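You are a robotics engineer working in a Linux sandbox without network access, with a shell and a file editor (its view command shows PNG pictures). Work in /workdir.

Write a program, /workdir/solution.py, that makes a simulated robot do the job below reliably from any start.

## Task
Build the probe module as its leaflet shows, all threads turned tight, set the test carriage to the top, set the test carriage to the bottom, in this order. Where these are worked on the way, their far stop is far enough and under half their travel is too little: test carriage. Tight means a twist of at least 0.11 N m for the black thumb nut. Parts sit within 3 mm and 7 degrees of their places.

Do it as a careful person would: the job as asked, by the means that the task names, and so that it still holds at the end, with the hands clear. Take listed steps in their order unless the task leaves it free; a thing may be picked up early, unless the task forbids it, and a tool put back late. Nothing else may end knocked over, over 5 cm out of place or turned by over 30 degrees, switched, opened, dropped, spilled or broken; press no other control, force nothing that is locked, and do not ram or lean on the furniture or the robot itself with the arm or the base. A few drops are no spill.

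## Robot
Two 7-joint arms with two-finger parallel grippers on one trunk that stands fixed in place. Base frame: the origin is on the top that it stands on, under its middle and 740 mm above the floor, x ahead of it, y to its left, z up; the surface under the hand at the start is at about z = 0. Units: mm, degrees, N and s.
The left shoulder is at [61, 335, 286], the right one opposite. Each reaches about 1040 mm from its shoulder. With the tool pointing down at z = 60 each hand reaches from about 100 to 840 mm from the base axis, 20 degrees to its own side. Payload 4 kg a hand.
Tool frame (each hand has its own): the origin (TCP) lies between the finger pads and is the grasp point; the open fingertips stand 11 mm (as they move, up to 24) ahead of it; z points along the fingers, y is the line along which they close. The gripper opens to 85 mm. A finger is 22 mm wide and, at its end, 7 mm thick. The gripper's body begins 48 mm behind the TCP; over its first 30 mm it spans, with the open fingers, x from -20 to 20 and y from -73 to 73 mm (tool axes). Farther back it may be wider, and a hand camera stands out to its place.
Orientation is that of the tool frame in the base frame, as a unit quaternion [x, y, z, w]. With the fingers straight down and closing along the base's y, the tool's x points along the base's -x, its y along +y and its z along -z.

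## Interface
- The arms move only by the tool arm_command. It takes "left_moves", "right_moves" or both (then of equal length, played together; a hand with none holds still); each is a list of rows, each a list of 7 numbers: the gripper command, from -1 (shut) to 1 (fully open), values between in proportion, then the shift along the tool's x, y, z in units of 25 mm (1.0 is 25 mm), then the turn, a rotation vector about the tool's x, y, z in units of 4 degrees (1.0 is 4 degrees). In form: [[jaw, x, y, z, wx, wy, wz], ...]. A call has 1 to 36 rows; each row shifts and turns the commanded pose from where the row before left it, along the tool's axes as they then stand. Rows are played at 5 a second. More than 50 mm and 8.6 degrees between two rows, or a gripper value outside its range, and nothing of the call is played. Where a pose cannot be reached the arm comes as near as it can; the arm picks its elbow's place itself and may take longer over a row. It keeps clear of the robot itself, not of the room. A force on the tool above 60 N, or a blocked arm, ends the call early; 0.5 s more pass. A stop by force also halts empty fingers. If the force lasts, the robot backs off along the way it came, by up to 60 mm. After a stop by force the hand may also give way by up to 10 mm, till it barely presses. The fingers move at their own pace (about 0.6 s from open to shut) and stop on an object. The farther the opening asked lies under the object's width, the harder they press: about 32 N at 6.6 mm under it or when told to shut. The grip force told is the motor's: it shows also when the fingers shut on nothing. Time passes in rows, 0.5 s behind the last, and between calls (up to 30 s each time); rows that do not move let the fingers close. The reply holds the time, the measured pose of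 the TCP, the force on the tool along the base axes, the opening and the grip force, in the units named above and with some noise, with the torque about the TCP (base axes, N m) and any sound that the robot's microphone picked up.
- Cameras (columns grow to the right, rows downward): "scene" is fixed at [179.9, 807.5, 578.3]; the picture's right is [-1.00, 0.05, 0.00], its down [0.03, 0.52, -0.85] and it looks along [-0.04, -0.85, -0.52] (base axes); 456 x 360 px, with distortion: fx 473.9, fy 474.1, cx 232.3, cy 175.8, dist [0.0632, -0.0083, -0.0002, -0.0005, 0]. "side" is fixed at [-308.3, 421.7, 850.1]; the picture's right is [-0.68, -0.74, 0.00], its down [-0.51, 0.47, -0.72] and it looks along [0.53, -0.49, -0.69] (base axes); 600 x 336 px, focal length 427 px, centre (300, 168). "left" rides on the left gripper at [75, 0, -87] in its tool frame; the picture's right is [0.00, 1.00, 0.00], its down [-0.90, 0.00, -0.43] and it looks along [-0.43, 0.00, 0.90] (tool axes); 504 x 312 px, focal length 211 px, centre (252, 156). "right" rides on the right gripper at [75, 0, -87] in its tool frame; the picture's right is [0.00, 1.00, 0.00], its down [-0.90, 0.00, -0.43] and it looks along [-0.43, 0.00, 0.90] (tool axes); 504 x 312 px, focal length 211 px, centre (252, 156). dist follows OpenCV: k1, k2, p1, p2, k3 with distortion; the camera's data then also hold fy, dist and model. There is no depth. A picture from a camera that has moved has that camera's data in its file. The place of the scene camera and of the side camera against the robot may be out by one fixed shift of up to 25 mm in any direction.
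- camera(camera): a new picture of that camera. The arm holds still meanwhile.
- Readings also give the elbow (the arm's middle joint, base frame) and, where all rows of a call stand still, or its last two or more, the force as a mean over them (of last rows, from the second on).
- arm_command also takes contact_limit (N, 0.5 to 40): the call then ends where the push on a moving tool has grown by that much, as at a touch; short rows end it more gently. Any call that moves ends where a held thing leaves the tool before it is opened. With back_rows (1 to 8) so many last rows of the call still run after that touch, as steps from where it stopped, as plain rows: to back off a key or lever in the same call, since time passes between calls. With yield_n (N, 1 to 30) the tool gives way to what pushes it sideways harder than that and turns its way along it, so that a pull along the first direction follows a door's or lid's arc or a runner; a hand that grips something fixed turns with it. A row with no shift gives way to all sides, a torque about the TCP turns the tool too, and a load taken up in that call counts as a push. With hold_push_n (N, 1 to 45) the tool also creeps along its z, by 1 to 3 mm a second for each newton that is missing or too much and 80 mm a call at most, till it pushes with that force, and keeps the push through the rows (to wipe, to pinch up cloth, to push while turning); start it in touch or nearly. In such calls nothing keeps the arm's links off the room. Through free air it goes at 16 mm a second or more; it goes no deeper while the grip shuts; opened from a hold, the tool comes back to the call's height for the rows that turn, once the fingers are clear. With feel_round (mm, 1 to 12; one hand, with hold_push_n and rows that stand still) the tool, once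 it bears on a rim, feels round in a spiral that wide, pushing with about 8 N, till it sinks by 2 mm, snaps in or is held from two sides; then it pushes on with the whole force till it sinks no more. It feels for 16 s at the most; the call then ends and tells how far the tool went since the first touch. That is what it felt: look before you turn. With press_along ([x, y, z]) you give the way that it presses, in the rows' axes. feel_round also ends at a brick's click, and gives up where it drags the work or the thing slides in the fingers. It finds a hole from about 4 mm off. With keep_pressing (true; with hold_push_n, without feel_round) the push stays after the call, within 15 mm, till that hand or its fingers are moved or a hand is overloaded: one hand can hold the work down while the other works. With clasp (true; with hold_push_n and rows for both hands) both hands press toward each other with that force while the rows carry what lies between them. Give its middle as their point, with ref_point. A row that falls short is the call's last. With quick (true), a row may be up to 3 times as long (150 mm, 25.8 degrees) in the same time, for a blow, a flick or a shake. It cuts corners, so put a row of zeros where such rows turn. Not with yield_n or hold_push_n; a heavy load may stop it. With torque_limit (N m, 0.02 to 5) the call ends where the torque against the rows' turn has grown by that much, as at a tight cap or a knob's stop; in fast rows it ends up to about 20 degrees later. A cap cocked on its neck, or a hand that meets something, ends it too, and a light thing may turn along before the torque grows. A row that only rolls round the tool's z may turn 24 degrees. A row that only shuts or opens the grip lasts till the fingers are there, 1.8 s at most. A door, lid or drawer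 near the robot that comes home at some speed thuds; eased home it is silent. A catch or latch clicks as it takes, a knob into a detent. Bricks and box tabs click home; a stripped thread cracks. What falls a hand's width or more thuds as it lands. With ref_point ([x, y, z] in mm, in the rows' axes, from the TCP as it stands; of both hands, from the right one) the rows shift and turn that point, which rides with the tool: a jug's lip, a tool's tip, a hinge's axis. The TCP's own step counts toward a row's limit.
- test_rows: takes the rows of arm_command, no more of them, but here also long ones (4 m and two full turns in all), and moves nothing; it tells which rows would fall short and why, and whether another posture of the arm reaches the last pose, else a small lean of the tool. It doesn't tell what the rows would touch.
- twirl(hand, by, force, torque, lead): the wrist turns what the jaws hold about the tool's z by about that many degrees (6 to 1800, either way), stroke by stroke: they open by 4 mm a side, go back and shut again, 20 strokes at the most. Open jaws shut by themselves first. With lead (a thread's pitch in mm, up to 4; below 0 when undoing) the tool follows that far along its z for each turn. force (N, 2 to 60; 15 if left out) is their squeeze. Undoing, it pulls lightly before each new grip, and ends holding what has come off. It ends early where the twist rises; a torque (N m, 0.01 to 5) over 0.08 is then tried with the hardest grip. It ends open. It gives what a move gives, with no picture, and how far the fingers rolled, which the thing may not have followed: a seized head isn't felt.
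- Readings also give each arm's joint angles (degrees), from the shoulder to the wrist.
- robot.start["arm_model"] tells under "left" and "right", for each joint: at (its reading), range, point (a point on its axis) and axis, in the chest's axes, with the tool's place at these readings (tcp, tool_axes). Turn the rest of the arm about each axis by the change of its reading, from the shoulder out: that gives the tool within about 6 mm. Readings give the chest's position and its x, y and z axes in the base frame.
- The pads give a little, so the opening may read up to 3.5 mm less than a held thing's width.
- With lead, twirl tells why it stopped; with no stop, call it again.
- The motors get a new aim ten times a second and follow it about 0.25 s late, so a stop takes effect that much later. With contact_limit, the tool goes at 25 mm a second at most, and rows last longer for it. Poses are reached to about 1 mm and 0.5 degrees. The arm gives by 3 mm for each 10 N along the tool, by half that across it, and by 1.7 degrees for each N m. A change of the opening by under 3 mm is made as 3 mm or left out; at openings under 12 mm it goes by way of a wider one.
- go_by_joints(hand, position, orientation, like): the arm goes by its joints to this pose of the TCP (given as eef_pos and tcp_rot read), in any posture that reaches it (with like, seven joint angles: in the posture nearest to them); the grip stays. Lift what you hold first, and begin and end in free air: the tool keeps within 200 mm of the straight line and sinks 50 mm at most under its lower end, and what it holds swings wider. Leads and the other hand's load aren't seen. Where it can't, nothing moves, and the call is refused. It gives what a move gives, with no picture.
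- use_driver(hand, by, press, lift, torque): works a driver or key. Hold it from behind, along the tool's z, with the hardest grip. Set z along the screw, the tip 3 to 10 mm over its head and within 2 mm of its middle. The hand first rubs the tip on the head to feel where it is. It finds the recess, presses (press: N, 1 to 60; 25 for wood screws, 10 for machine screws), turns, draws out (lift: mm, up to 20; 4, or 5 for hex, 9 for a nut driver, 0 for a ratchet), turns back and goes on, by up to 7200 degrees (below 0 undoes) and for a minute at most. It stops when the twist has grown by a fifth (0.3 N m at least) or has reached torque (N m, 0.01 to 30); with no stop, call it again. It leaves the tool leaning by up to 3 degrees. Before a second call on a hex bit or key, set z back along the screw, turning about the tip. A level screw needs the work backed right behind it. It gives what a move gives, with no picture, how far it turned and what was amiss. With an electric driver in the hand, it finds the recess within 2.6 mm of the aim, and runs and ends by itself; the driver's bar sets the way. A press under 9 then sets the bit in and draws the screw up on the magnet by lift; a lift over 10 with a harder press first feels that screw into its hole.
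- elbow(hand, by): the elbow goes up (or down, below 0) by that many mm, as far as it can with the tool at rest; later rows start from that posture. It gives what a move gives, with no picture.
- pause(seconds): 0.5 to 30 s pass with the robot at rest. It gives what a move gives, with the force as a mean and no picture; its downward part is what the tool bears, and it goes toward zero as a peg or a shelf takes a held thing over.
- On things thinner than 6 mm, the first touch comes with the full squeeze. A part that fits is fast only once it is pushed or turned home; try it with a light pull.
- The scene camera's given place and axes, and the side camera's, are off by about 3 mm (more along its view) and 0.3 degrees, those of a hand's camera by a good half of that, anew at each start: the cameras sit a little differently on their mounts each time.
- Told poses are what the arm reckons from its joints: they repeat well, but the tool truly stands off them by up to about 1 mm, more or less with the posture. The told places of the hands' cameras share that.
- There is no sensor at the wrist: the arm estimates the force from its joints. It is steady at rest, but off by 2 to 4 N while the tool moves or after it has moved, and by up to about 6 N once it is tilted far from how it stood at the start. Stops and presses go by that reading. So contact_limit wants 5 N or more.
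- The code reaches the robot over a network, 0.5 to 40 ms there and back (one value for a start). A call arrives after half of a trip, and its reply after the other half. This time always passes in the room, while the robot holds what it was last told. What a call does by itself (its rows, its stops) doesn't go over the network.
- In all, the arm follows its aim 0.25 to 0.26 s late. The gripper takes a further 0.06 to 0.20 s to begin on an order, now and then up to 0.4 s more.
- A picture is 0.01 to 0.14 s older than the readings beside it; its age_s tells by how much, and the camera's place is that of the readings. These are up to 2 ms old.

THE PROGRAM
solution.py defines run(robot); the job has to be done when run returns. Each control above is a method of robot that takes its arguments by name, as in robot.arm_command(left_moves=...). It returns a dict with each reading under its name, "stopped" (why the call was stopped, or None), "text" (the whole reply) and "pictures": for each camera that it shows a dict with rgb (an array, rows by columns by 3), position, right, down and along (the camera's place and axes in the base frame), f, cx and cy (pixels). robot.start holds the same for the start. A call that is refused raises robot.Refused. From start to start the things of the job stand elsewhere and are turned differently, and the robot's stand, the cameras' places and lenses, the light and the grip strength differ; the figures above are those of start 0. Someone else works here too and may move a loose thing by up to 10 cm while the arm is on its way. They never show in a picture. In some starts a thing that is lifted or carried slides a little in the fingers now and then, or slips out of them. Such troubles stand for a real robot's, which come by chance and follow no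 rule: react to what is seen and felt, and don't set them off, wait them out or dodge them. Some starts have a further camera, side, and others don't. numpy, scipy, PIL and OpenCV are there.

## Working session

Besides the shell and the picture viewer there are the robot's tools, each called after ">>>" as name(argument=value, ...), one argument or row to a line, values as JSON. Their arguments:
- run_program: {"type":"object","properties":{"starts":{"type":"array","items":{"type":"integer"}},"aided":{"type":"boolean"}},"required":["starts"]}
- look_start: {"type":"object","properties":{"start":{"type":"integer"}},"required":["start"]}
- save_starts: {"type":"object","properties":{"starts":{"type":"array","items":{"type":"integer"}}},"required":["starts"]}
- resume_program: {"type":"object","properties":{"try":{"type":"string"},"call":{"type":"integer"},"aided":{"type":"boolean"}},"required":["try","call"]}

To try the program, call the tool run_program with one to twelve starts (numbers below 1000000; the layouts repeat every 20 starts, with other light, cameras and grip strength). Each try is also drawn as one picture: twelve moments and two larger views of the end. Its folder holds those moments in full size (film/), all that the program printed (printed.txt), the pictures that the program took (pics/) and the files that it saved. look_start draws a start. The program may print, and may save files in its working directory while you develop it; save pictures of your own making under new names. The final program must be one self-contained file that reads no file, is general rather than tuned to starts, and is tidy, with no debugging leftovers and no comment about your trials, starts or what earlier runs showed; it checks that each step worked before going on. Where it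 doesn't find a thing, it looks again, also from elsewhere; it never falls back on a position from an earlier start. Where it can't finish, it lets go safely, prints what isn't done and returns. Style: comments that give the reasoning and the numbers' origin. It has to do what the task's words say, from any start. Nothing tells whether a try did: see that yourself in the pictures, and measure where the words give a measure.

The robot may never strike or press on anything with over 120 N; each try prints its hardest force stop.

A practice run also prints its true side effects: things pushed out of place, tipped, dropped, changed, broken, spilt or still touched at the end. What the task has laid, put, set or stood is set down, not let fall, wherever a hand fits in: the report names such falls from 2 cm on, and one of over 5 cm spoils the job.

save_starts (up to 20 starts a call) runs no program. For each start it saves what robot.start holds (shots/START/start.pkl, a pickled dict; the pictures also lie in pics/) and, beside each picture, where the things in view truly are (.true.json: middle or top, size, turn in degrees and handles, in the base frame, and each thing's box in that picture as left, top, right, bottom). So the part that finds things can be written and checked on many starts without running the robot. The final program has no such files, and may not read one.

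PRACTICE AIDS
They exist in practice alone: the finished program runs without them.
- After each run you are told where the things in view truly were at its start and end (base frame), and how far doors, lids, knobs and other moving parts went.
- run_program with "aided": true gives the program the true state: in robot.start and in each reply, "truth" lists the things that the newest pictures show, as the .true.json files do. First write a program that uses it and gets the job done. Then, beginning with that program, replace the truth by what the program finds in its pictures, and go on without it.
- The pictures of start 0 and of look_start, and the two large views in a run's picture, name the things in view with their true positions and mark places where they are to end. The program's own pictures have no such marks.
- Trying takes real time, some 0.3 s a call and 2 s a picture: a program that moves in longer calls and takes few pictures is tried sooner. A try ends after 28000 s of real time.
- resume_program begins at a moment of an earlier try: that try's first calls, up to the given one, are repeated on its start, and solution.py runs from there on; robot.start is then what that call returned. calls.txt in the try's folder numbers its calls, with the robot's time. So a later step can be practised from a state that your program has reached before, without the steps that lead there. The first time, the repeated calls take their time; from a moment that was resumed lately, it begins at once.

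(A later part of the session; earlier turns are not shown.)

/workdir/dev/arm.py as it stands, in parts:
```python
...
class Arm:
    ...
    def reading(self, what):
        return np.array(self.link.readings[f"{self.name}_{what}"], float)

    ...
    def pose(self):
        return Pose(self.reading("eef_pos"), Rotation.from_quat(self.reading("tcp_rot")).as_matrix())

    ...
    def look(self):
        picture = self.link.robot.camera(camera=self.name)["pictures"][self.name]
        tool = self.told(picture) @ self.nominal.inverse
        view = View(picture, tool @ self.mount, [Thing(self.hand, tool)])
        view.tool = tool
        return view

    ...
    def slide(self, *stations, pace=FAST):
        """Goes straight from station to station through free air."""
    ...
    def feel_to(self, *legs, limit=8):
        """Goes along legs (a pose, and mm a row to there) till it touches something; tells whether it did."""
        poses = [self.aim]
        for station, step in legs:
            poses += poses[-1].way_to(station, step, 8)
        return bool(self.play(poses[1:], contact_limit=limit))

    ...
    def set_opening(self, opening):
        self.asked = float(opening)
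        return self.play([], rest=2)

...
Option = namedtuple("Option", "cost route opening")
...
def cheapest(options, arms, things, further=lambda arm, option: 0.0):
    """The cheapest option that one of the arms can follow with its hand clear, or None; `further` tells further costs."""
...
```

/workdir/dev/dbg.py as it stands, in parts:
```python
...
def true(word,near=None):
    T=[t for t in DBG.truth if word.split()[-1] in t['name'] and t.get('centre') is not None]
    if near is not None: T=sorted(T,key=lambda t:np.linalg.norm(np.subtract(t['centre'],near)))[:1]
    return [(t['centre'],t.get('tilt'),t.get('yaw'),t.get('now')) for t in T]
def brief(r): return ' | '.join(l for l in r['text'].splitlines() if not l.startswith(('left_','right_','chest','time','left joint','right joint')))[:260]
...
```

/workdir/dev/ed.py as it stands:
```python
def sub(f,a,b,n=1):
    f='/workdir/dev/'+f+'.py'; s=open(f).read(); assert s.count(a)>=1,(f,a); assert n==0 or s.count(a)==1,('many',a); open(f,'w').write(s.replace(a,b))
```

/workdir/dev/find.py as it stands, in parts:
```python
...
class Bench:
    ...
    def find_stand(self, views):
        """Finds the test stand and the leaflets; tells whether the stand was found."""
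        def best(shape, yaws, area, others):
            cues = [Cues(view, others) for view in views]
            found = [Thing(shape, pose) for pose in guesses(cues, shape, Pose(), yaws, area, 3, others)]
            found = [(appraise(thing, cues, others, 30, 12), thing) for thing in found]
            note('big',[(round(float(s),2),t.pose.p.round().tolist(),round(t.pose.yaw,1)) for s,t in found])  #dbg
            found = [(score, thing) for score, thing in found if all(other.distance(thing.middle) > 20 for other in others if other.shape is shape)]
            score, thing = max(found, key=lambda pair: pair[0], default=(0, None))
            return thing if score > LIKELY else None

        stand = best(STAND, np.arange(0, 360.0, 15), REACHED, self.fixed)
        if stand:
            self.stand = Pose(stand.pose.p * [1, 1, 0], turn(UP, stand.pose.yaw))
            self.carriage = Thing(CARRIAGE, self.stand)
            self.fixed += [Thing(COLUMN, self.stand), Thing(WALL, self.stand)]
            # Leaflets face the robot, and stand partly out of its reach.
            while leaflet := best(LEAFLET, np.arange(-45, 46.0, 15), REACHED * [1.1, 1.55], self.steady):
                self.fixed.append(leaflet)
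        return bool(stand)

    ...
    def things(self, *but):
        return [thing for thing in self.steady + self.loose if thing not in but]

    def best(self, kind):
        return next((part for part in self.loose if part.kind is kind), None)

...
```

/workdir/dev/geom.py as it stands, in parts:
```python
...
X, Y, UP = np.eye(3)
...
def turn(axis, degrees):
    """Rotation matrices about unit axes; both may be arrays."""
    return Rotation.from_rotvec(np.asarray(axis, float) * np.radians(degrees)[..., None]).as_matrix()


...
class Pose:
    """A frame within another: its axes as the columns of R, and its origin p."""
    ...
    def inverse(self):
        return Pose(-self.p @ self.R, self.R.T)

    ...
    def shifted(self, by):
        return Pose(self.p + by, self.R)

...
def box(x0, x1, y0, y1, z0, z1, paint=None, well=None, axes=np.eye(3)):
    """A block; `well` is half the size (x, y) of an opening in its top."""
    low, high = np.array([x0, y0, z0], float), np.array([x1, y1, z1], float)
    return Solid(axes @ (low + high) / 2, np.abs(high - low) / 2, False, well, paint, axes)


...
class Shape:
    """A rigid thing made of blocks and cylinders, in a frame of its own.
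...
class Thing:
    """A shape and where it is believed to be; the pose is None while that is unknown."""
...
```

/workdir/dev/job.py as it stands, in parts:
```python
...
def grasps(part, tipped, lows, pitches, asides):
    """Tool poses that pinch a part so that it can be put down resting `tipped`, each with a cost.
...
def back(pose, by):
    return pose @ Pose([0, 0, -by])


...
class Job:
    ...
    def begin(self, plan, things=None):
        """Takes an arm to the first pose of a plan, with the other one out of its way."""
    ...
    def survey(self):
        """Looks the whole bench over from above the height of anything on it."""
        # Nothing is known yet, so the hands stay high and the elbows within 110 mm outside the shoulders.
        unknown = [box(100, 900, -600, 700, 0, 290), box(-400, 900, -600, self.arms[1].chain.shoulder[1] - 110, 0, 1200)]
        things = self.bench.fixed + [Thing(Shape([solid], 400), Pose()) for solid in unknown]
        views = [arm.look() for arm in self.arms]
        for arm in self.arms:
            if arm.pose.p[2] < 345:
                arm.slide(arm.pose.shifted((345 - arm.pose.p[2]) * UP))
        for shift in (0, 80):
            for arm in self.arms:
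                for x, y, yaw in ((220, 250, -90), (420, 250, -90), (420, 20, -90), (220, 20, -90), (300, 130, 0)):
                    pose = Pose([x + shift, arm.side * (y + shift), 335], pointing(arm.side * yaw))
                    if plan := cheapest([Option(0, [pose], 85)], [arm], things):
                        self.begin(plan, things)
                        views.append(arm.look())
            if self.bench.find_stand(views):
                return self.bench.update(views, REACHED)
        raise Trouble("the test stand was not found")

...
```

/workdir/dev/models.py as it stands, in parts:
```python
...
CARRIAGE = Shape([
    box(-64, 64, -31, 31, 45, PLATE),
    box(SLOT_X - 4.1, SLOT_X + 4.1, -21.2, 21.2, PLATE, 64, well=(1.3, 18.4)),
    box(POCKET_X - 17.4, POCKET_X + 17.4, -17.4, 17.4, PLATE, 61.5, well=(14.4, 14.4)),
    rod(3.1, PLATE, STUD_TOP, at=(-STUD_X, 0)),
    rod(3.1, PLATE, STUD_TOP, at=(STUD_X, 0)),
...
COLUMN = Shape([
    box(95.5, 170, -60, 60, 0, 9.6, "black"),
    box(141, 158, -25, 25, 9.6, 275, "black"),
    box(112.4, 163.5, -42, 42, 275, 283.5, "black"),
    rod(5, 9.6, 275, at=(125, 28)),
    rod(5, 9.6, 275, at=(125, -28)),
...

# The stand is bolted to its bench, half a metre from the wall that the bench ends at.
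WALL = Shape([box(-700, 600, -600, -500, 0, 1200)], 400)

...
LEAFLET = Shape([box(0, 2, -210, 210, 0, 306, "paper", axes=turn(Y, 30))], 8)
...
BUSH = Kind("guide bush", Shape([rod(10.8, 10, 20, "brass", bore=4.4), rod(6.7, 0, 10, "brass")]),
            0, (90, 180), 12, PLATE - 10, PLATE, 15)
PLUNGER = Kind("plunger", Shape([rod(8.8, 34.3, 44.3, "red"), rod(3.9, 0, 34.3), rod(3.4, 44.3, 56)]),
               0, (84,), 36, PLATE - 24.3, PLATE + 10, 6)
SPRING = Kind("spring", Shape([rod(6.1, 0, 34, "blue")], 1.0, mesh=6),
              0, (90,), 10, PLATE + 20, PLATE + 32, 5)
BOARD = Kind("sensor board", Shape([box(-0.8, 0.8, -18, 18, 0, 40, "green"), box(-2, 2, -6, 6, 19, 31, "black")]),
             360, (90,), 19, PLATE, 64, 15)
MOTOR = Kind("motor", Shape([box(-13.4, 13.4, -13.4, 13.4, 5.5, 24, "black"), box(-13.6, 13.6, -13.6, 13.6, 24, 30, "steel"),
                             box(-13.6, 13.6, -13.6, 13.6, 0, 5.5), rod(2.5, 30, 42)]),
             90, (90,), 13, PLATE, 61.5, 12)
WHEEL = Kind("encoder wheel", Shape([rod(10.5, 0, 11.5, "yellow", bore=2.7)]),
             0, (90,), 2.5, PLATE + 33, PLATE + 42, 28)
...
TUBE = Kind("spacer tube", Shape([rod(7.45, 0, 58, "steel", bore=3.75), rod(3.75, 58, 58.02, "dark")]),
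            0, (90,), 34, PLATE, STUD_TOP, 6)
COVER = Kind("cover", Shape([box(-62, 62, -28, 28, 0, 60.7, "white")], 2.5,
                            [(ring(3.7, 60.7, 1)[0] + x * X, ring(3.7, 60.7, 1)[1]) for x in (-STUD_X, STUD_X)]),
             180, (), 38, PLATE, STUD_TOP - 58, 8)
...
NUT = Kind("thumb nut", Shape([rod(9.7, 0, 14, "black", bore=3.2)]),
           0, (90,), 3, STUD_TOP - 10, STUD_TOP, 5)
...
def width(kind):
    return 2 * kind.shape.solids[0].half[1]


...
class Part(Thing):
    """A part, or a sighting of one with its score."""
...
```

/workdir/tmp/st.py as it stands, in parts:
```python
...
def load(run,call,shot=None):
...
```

View /workdir/tmp/a.png

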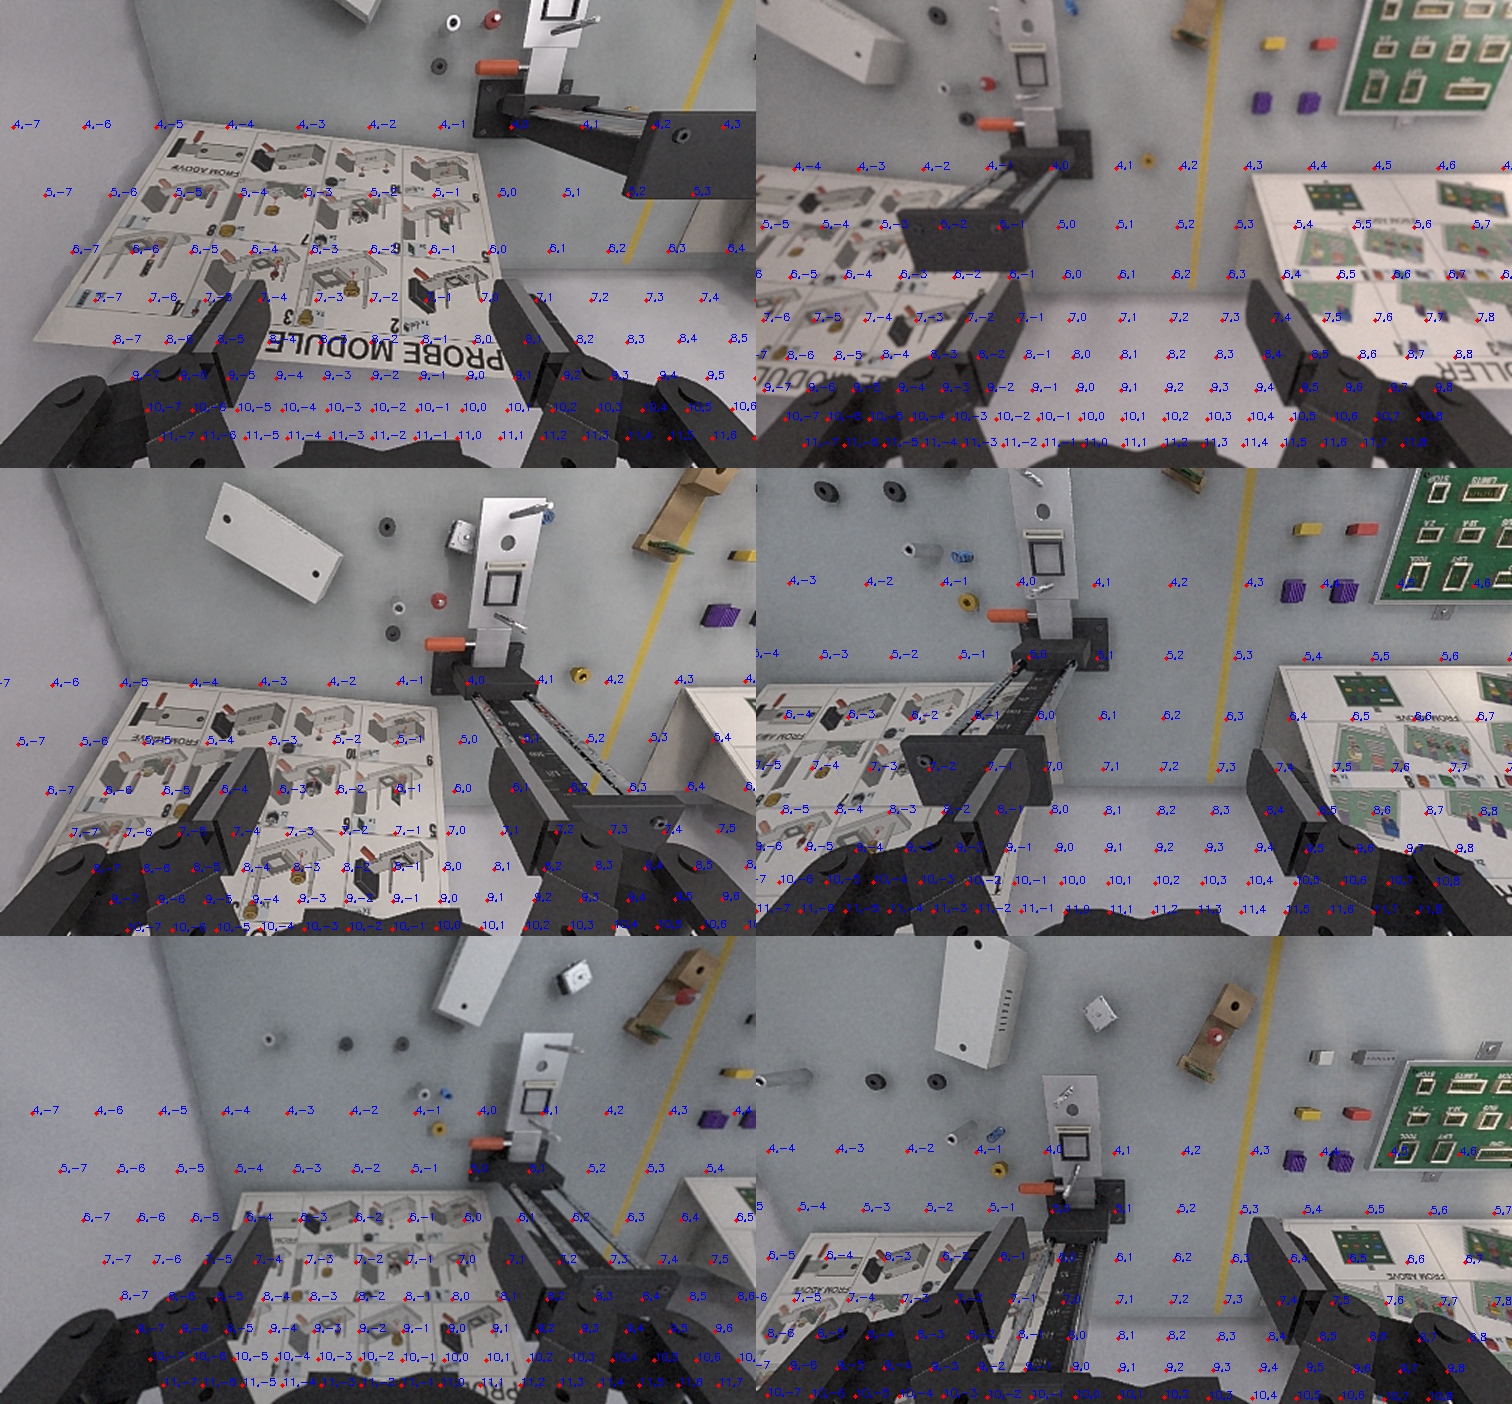

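```bash
cd /workdir && cat dev/build.py; cat tmp/plans.py; cat tmp/t15.py | head -20; python - <<'E'
import json
T=json.load(open('/workdir/shots/2/pics/000_scene.true.json'))
print(str(T)[:1500])
E
```

```text
import sys,re
args=sys.argv[1:]; final='final' in args; res=[a for a in args if a.endswith('.pkl')]; mods=[a for a in args if a!='final' and a not in res] or ['job']
src=''.join(open(f'/workdir/dev/{m}.py').read() for m in ['head']+([] if final else ['dbg'])+['geom','chain','models','see','find','arm']+mods)
if final: src=''.join(l for l in src.splitlines(True) if not l.rstrip().endswith('#dbg'))
if res: src=src.replace('RESUME=None',f'RESUME="/workdir/{res[0]}"')
open('/workdir/solution.py','w').write(src); compile(src,'s','exec'); print(len(src.splitlines()),'lines')
# plans for every part of every layout, with the module built as far as it is at that step
import sys,time
args=sys.argv[1:]; sys.argv=sys.argv[:1]
from fake import *
from t15 import truth
np.set_printoptions(precision=1,suppress=True,linewidth=170)
S.note=lambda *a:None
NAMES={'brass guide bush':S.BUSH,'red probe plunger':S.PLUNGER,'blue coil spring':S.SPRING,'green sensor board':S.BOARD,'small square motor':S.MOTOR,'spacer tube':S.TUBE,'white module cover':S.COVER,'yellow encoder wheel':S.WHEEL,'black thumb nut':S.NUT}
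def setup(n):
    F=Fake(n); job=S.Job(F); b=job.bench; T=truth(n); get=lambda k:[t for t in T if t['name']==k]
    c=get('test carriage')[0]['centre']; b.stand=S.Pose([round((c[0]-69.7)/5)*5,c[1]+2,0]); l=get('probe module leaflet')[0]
    b.carriage=S.Thing(S.CARRIAGE,b.stand)
    b.fixed+=[S.Thing(S.COLUMN,b.stand),S.Thing(S.WALL,b.stand),S.Thing(S.LEAFLET,S.Pose([*l['centre'][:2],0],S.turn(S.UP,l['yaw']+90.))@S.Pose([-96.5,0,0]))]
    for k,K in NAMES.items():
        for t in get(k):
            p=S.Part(K,S.Pose([*t['centre'][:2],max(0,t['foot_top_z'][0]) if t.get('tilt',0)<5 and 'foot_top_z' in t else 0],S.turn(S.UP,t['yaw']+(90. if K in(S.COVER,S.BOARD) else 0.))),.8); p.t=t
            if t.get('tilt',0)>20: p.pose=S.Pose([*t['centre'][:2],0],S.turn(S.UP,0.))@S.resting(K,K.rests[0]); print('lying',n,t)
            b.sightings.append(p)
    B=[p for p in b.sightings if p.kind is S.BOARD][0]
    h=[t for t in T if 'holder' in t['name'] or 'rack' in t['name'] or 'tray' in t['name']]
    H=B.pose
    if h and ((H@np.array([-44.,0,0]))[:2]-h[0]['centre'][:2])@((H@np.array([-44.,0,0]))[:2]-h[0]['centre'][:2])>900: H=B.pose=H.turned(180.)
    b.sightings.append(S.Part(S.HOLDER,H,.8))
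    for a in job.arms:
        p,R=a.chain.forward(S.PARKED)[:2]; F.put(a.name,S.Pose(p[0],R[0]),S.PARKED.copy()); a.aim=S.Pose(p[0],R[0])
    job.link.readings=F.r
    return F,job,b
def show(plan,tipped): return f'{plan.arm.name} yaw {plan.route[-1].yaw:.0f} lean {180-plan.route[-1].tilt:.0f} open {plan.opening} cost {plan.cost:.1f} tipped {tipped}' if plan else 'NONE'
if __name__=='__main__':
  for n in map(int,args):
    F,job,b=setup(n)
    for kind,x in S.STEPS:
        part=b.best(kind)
        if not part: print(n,kind.name,'missing'); continue
        t=time.process_time(); plan,tipped=job.plan_pick(part,x); t=time.process_time()-t
        msg=show(plan,tipped)
        if not plan or tipped is not None or plan.cost>14 or t>6:
            if not plan:
                b.move_carriage(b.carriage.pose.shifted(65*S.UP)); t2=time.process_time(); msg+=' | raised: '+show(*job.plan_pick(part,x))+' %.0fs'%(time.process_time()-t2); b.move_carriage(b.stand)
            print(n,kind.name,(b.stand.inverse@part.middle).round(),msg,'%.0fs'%t,flush=True)
        b.sightings.remove(part); part.pose=b.stand@S.Pose([x,0,kind.seat if kind is not S.NUT else S.NUT_TIGHT]); b.seated.append(part)
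import json,glob,numpy as np,pickle
def truth(n):
    T={}
    for m in (n%20,n%20+20):
      for f in glob.glob(f'/workdir/shots/{m}/pics/*.true.json'):
        for t in json.load(open(f))['things']: T[t['name']+str(t['centre'])]=t
    out=[]
    for t in T.values():
        if not any(o['name']==t['name'] and np.linalg.norm(np.subtract(o['centre'],t['centre']))<8 for o in out): out.append(t)
    if n%20==8: out.append(dict(name='probe module leaflet',centre=[615,-240,133],yaw=-96))
    return out
if __name__=='__main__':
  print([t for t in truth(1) if 'plunger' in t['name']]); print([t for t in truth(5) if 'tube' in t['name']]); print([t for t in truth(17) if 'plunger' in t['name']])
  for n in range(20):
    T=truth(n); c=[t for t in T if t['name']=='test carriage'][0]['centre']; S=np.array([c[0]-69.7,c[1]+2,0])
    s=pickle.load(open(f'/workdir/shots/{n}/start.pkl','rb'))
    print(n,S[:2].round(),'L',np.round(s['left_eef_pos']),'R',np.round(s['right_eef_pos']),' near:',[(t['name'].split()[-1],(np.array(t['centre'])-S).round().astype(int).tolist()) for t in T if t['name']!='test carriage' and -100<t['centre'][0]-S[0]<200 and abs(t['centre'][1]-S[1])<90])
  print(sorted(set(t['name'] for n in range(20) for t in truth(n))))
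{'time_s': 0.0, 'things': [{'name': 'brass guide bush', 'centre': [384.0, 149.0, 10.0], 'size': [22.0, 22.0, 20.0], 'yaw': -132.0, 'tilt': 0, 'foot_top_z': [0.0, 20.0], 'box': [145, 316, 161, 335]}, {'name': 'red probe plunger', 'centre': [281.0, -59.0, 28.0], 'size': [18.0, 18.0, 56.0], 'yaw': 57.0, 'tilt': 0, 'foot_top_z': [0.0, 56.0], 'box': [175, 223, 185, 233]}, {'name': 'blue coil spring', 'centre': [196.0, 52.0, 17.0], 'size': [12.0, 12.0, 34.0], 'yaw': -17.0, 'tilt': 0, 'foot_top_z': [0.0, 34.0], 'box': [239, 250, 245, 270]}, {'name': 'green sensor board', 'centre': [226.0, 201.0, 20.0], 'size': [36.0, 5.0, 40.0], 'yaw': -108.0, 'tilt': 0, 'foot_top_z': [0.0, 40.0], 'box': [262, 295, 267, 327]}, {'name': 'small square motor', 'centre': [215.0, -34.0, 21.0], 'size': [28.0, 28.0, 42.0], 'yaw': -106.0, 'tilt': 0, 'foot_top_z': [0.0, 42.0], 'box': [209, 246, 223, 251]}, {'name': 'spacer tube', 'centre': [41.0, -217.0, 29.0], 'size': [15.0, 15.0, 58.0], 'yaw': 134.0, 'tilt': 0, 'foot_top_z': [0.0, 58.0], 'box': [251, 175, 258, 198]}, {'name': 'spacer tube', 'centre': [286.0, -107.0, 29.0], 'size': [15.0, 15.0, 58.0], 'yaw': 178.0, 'tilt': 0, 'foot_top_z': [0.0, 58.0], 'box': [166, 211, 176, 238]}, {'name': 'white module cover', 'centre': [224.0, -238.0, 30.0], 'size': [56.0, 124.0, 61.0], 'yaw': -32.0, 'tilt': 0, 'foot_top_z': [0.0, 61.0], 'box': [162, 173, 199, 219]}, {'name': 'yellow encoder wheel', 'centre': [131.0, -4.0, 6.0], 'size': [21.0, 21.0, 12.0], 'yaw': -171.0,
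```

```bash
cd /workdir && cat > /tmp/e.py <<'E'
from ed import sub
sub('models','''# The stand is bolted to its bench, half a metre from the wall that the bench ends at.
WALL = Shape([box(-700, 600, -600, -500, 0, 1200)], 400)''','''# The stand is bolted to its bench, which fills a corner of the room.
WALLS = Shape([box(-700, 600, -700, -500, 0, 1200), box(388, 600, -700, 900, 0, 1200)], 400)''')
sub('find','Thing(WALL, self.stand)','Thing(WALLS, self.stand)')
sub('job','''        unknown = [box(100, 900, -600, 700, 0, 290), box(-400, 900, -600, self.arms[1].chain.shoulder[1] - 110, 0, 1200)]
''','''        unknown = [box(100, 900, -600, 700, 0, 290), box(-400, 900, -600, self.arms[1].chain.shoulder[1] - 110, 0, 1200),
                   box(600, 900, -600, 700, 0, 1200)]
''')
E
cd dev && PYTHONPATH=. python /tmp/e.py; sed -i 's/S\.WALL,/S.WALLS,/' ../tmp/plans.py; cat > e10.py <<'E'

NAMES={'brass guide bush':BUSH,'red probe plunger':PLUNGER,'blue coil spring':SPRING,'green sensor board':BOARD,'small square motor':MOTOR,'spacer tube':TUBE,'white module cover':COVER,'yellow encoder wheel':WHEEL,'black thumb nut':NUT}
def from_truth(job,T):
    T=T['things'] if isinstance(T,dict) else T; b=job.bench; get=lambda k:[t for t in T if t['name']==k]
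    c=get('test carriage')[0]['centre']; b.stand=Pose([round((c[0]-69.7)/5)*5,c[1]+2,0]); b.carriage=Thing(CARRIAGE,b.stand)
    b.fixed+=[Thing(COLUMN,b.stand),Thing(WALLS,b.stand)]+[Thing(LEAFLET,Pose([*l['centre'][:2],0],turn(UP,l['yaw']+90.))@Pose([-96.5,0,0])) for l in get('probe module leaflet')]
    for k,K in NAMES.items():
        for t in get(k):
            if t.get('tilt',0)<5: b.sightings.append(Part(K,Pose([*t['centre'][:2],max(0,t['foot_top_z'][0])],turn(UP,t['yaw']+(90. if K in(COVER,BOARD) else 0.))),.8))
def run(robot):
    job=Job(robot); b=job.bench; from_truth(job,robot.start['truth'])
    for kind in (TUBE,MOTOR,NUT,BUSH):
      try:
        part=b.best(kind)
        if not part: continue
        plan=cheapest([Option(c,[back(t,130),t],round(width(kind))+14) for t,c in grasps(part,0,[kind.low],[0],[0])],job.arms,b.things(part))
        if not plan: continue
        arm=plan.arm; job.begin(plan); far,tool=plan.route
        def see(tag):
            arm.look(); t=true(kind.name,arm.pose.p); d=(np.array(t[0][0])-arm.pose.p)@arm.pose.R if t else None
            print(f"{kind.name.split()[-1]} {tag} t={job.link.readings['time']:.1f} w={arm.opening} f={arm.reading('gripper_force')}",d if d is None else d.round(1),t and t[0][1]); return t
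        t=see('far')
        if t: tool=tool.shifted((np.array(t[0][0])-part.middle)*[1,1,0]); far=back(tool,130)
        arm.slide(far,back(tool,30)); arm.slide(tool,pace=(10,8)); arm.set_opening(0)
        print(kind.name.split()[-1],'shut',arm.opening,((tool.inverse@np.array(t[0][0])).round(1) if t else None))
        if arm.opening>5:
          arm.part=part; arm.grip=tool.inverse@part.pose
          try:
            arm.slide(tool.shifted(40*UP),pace=(8,8)); arm.slide(far); see('up')
            arm.slide(far.shifted(60*UP),far.shifted(60*UP-40*X),far,pace=(8,8)); see('carried')
            arm.slide(tool.shifted(20*UP),pace=(8,8)); arm.feel_to((tool.shifted(-3*UP),3),limit=5); print('  down',(arm.pose.p-tool.p).round(1),arm.opening)
          except Dropped as e:
            print('  DROPPED at',(arm.pose.p-tool.p).round(1),job.link.readings['time'],brief(job.link.readings)); arm.slide(far); print('  lies',see('after'))
        arm.part=None; arm.set_opening(plan.opening); arm.slide(far)
      except Trouble as e: print('trouble',e); break
E
cd .. && python dev/build.py job e10
```

```text
2187 lines
```

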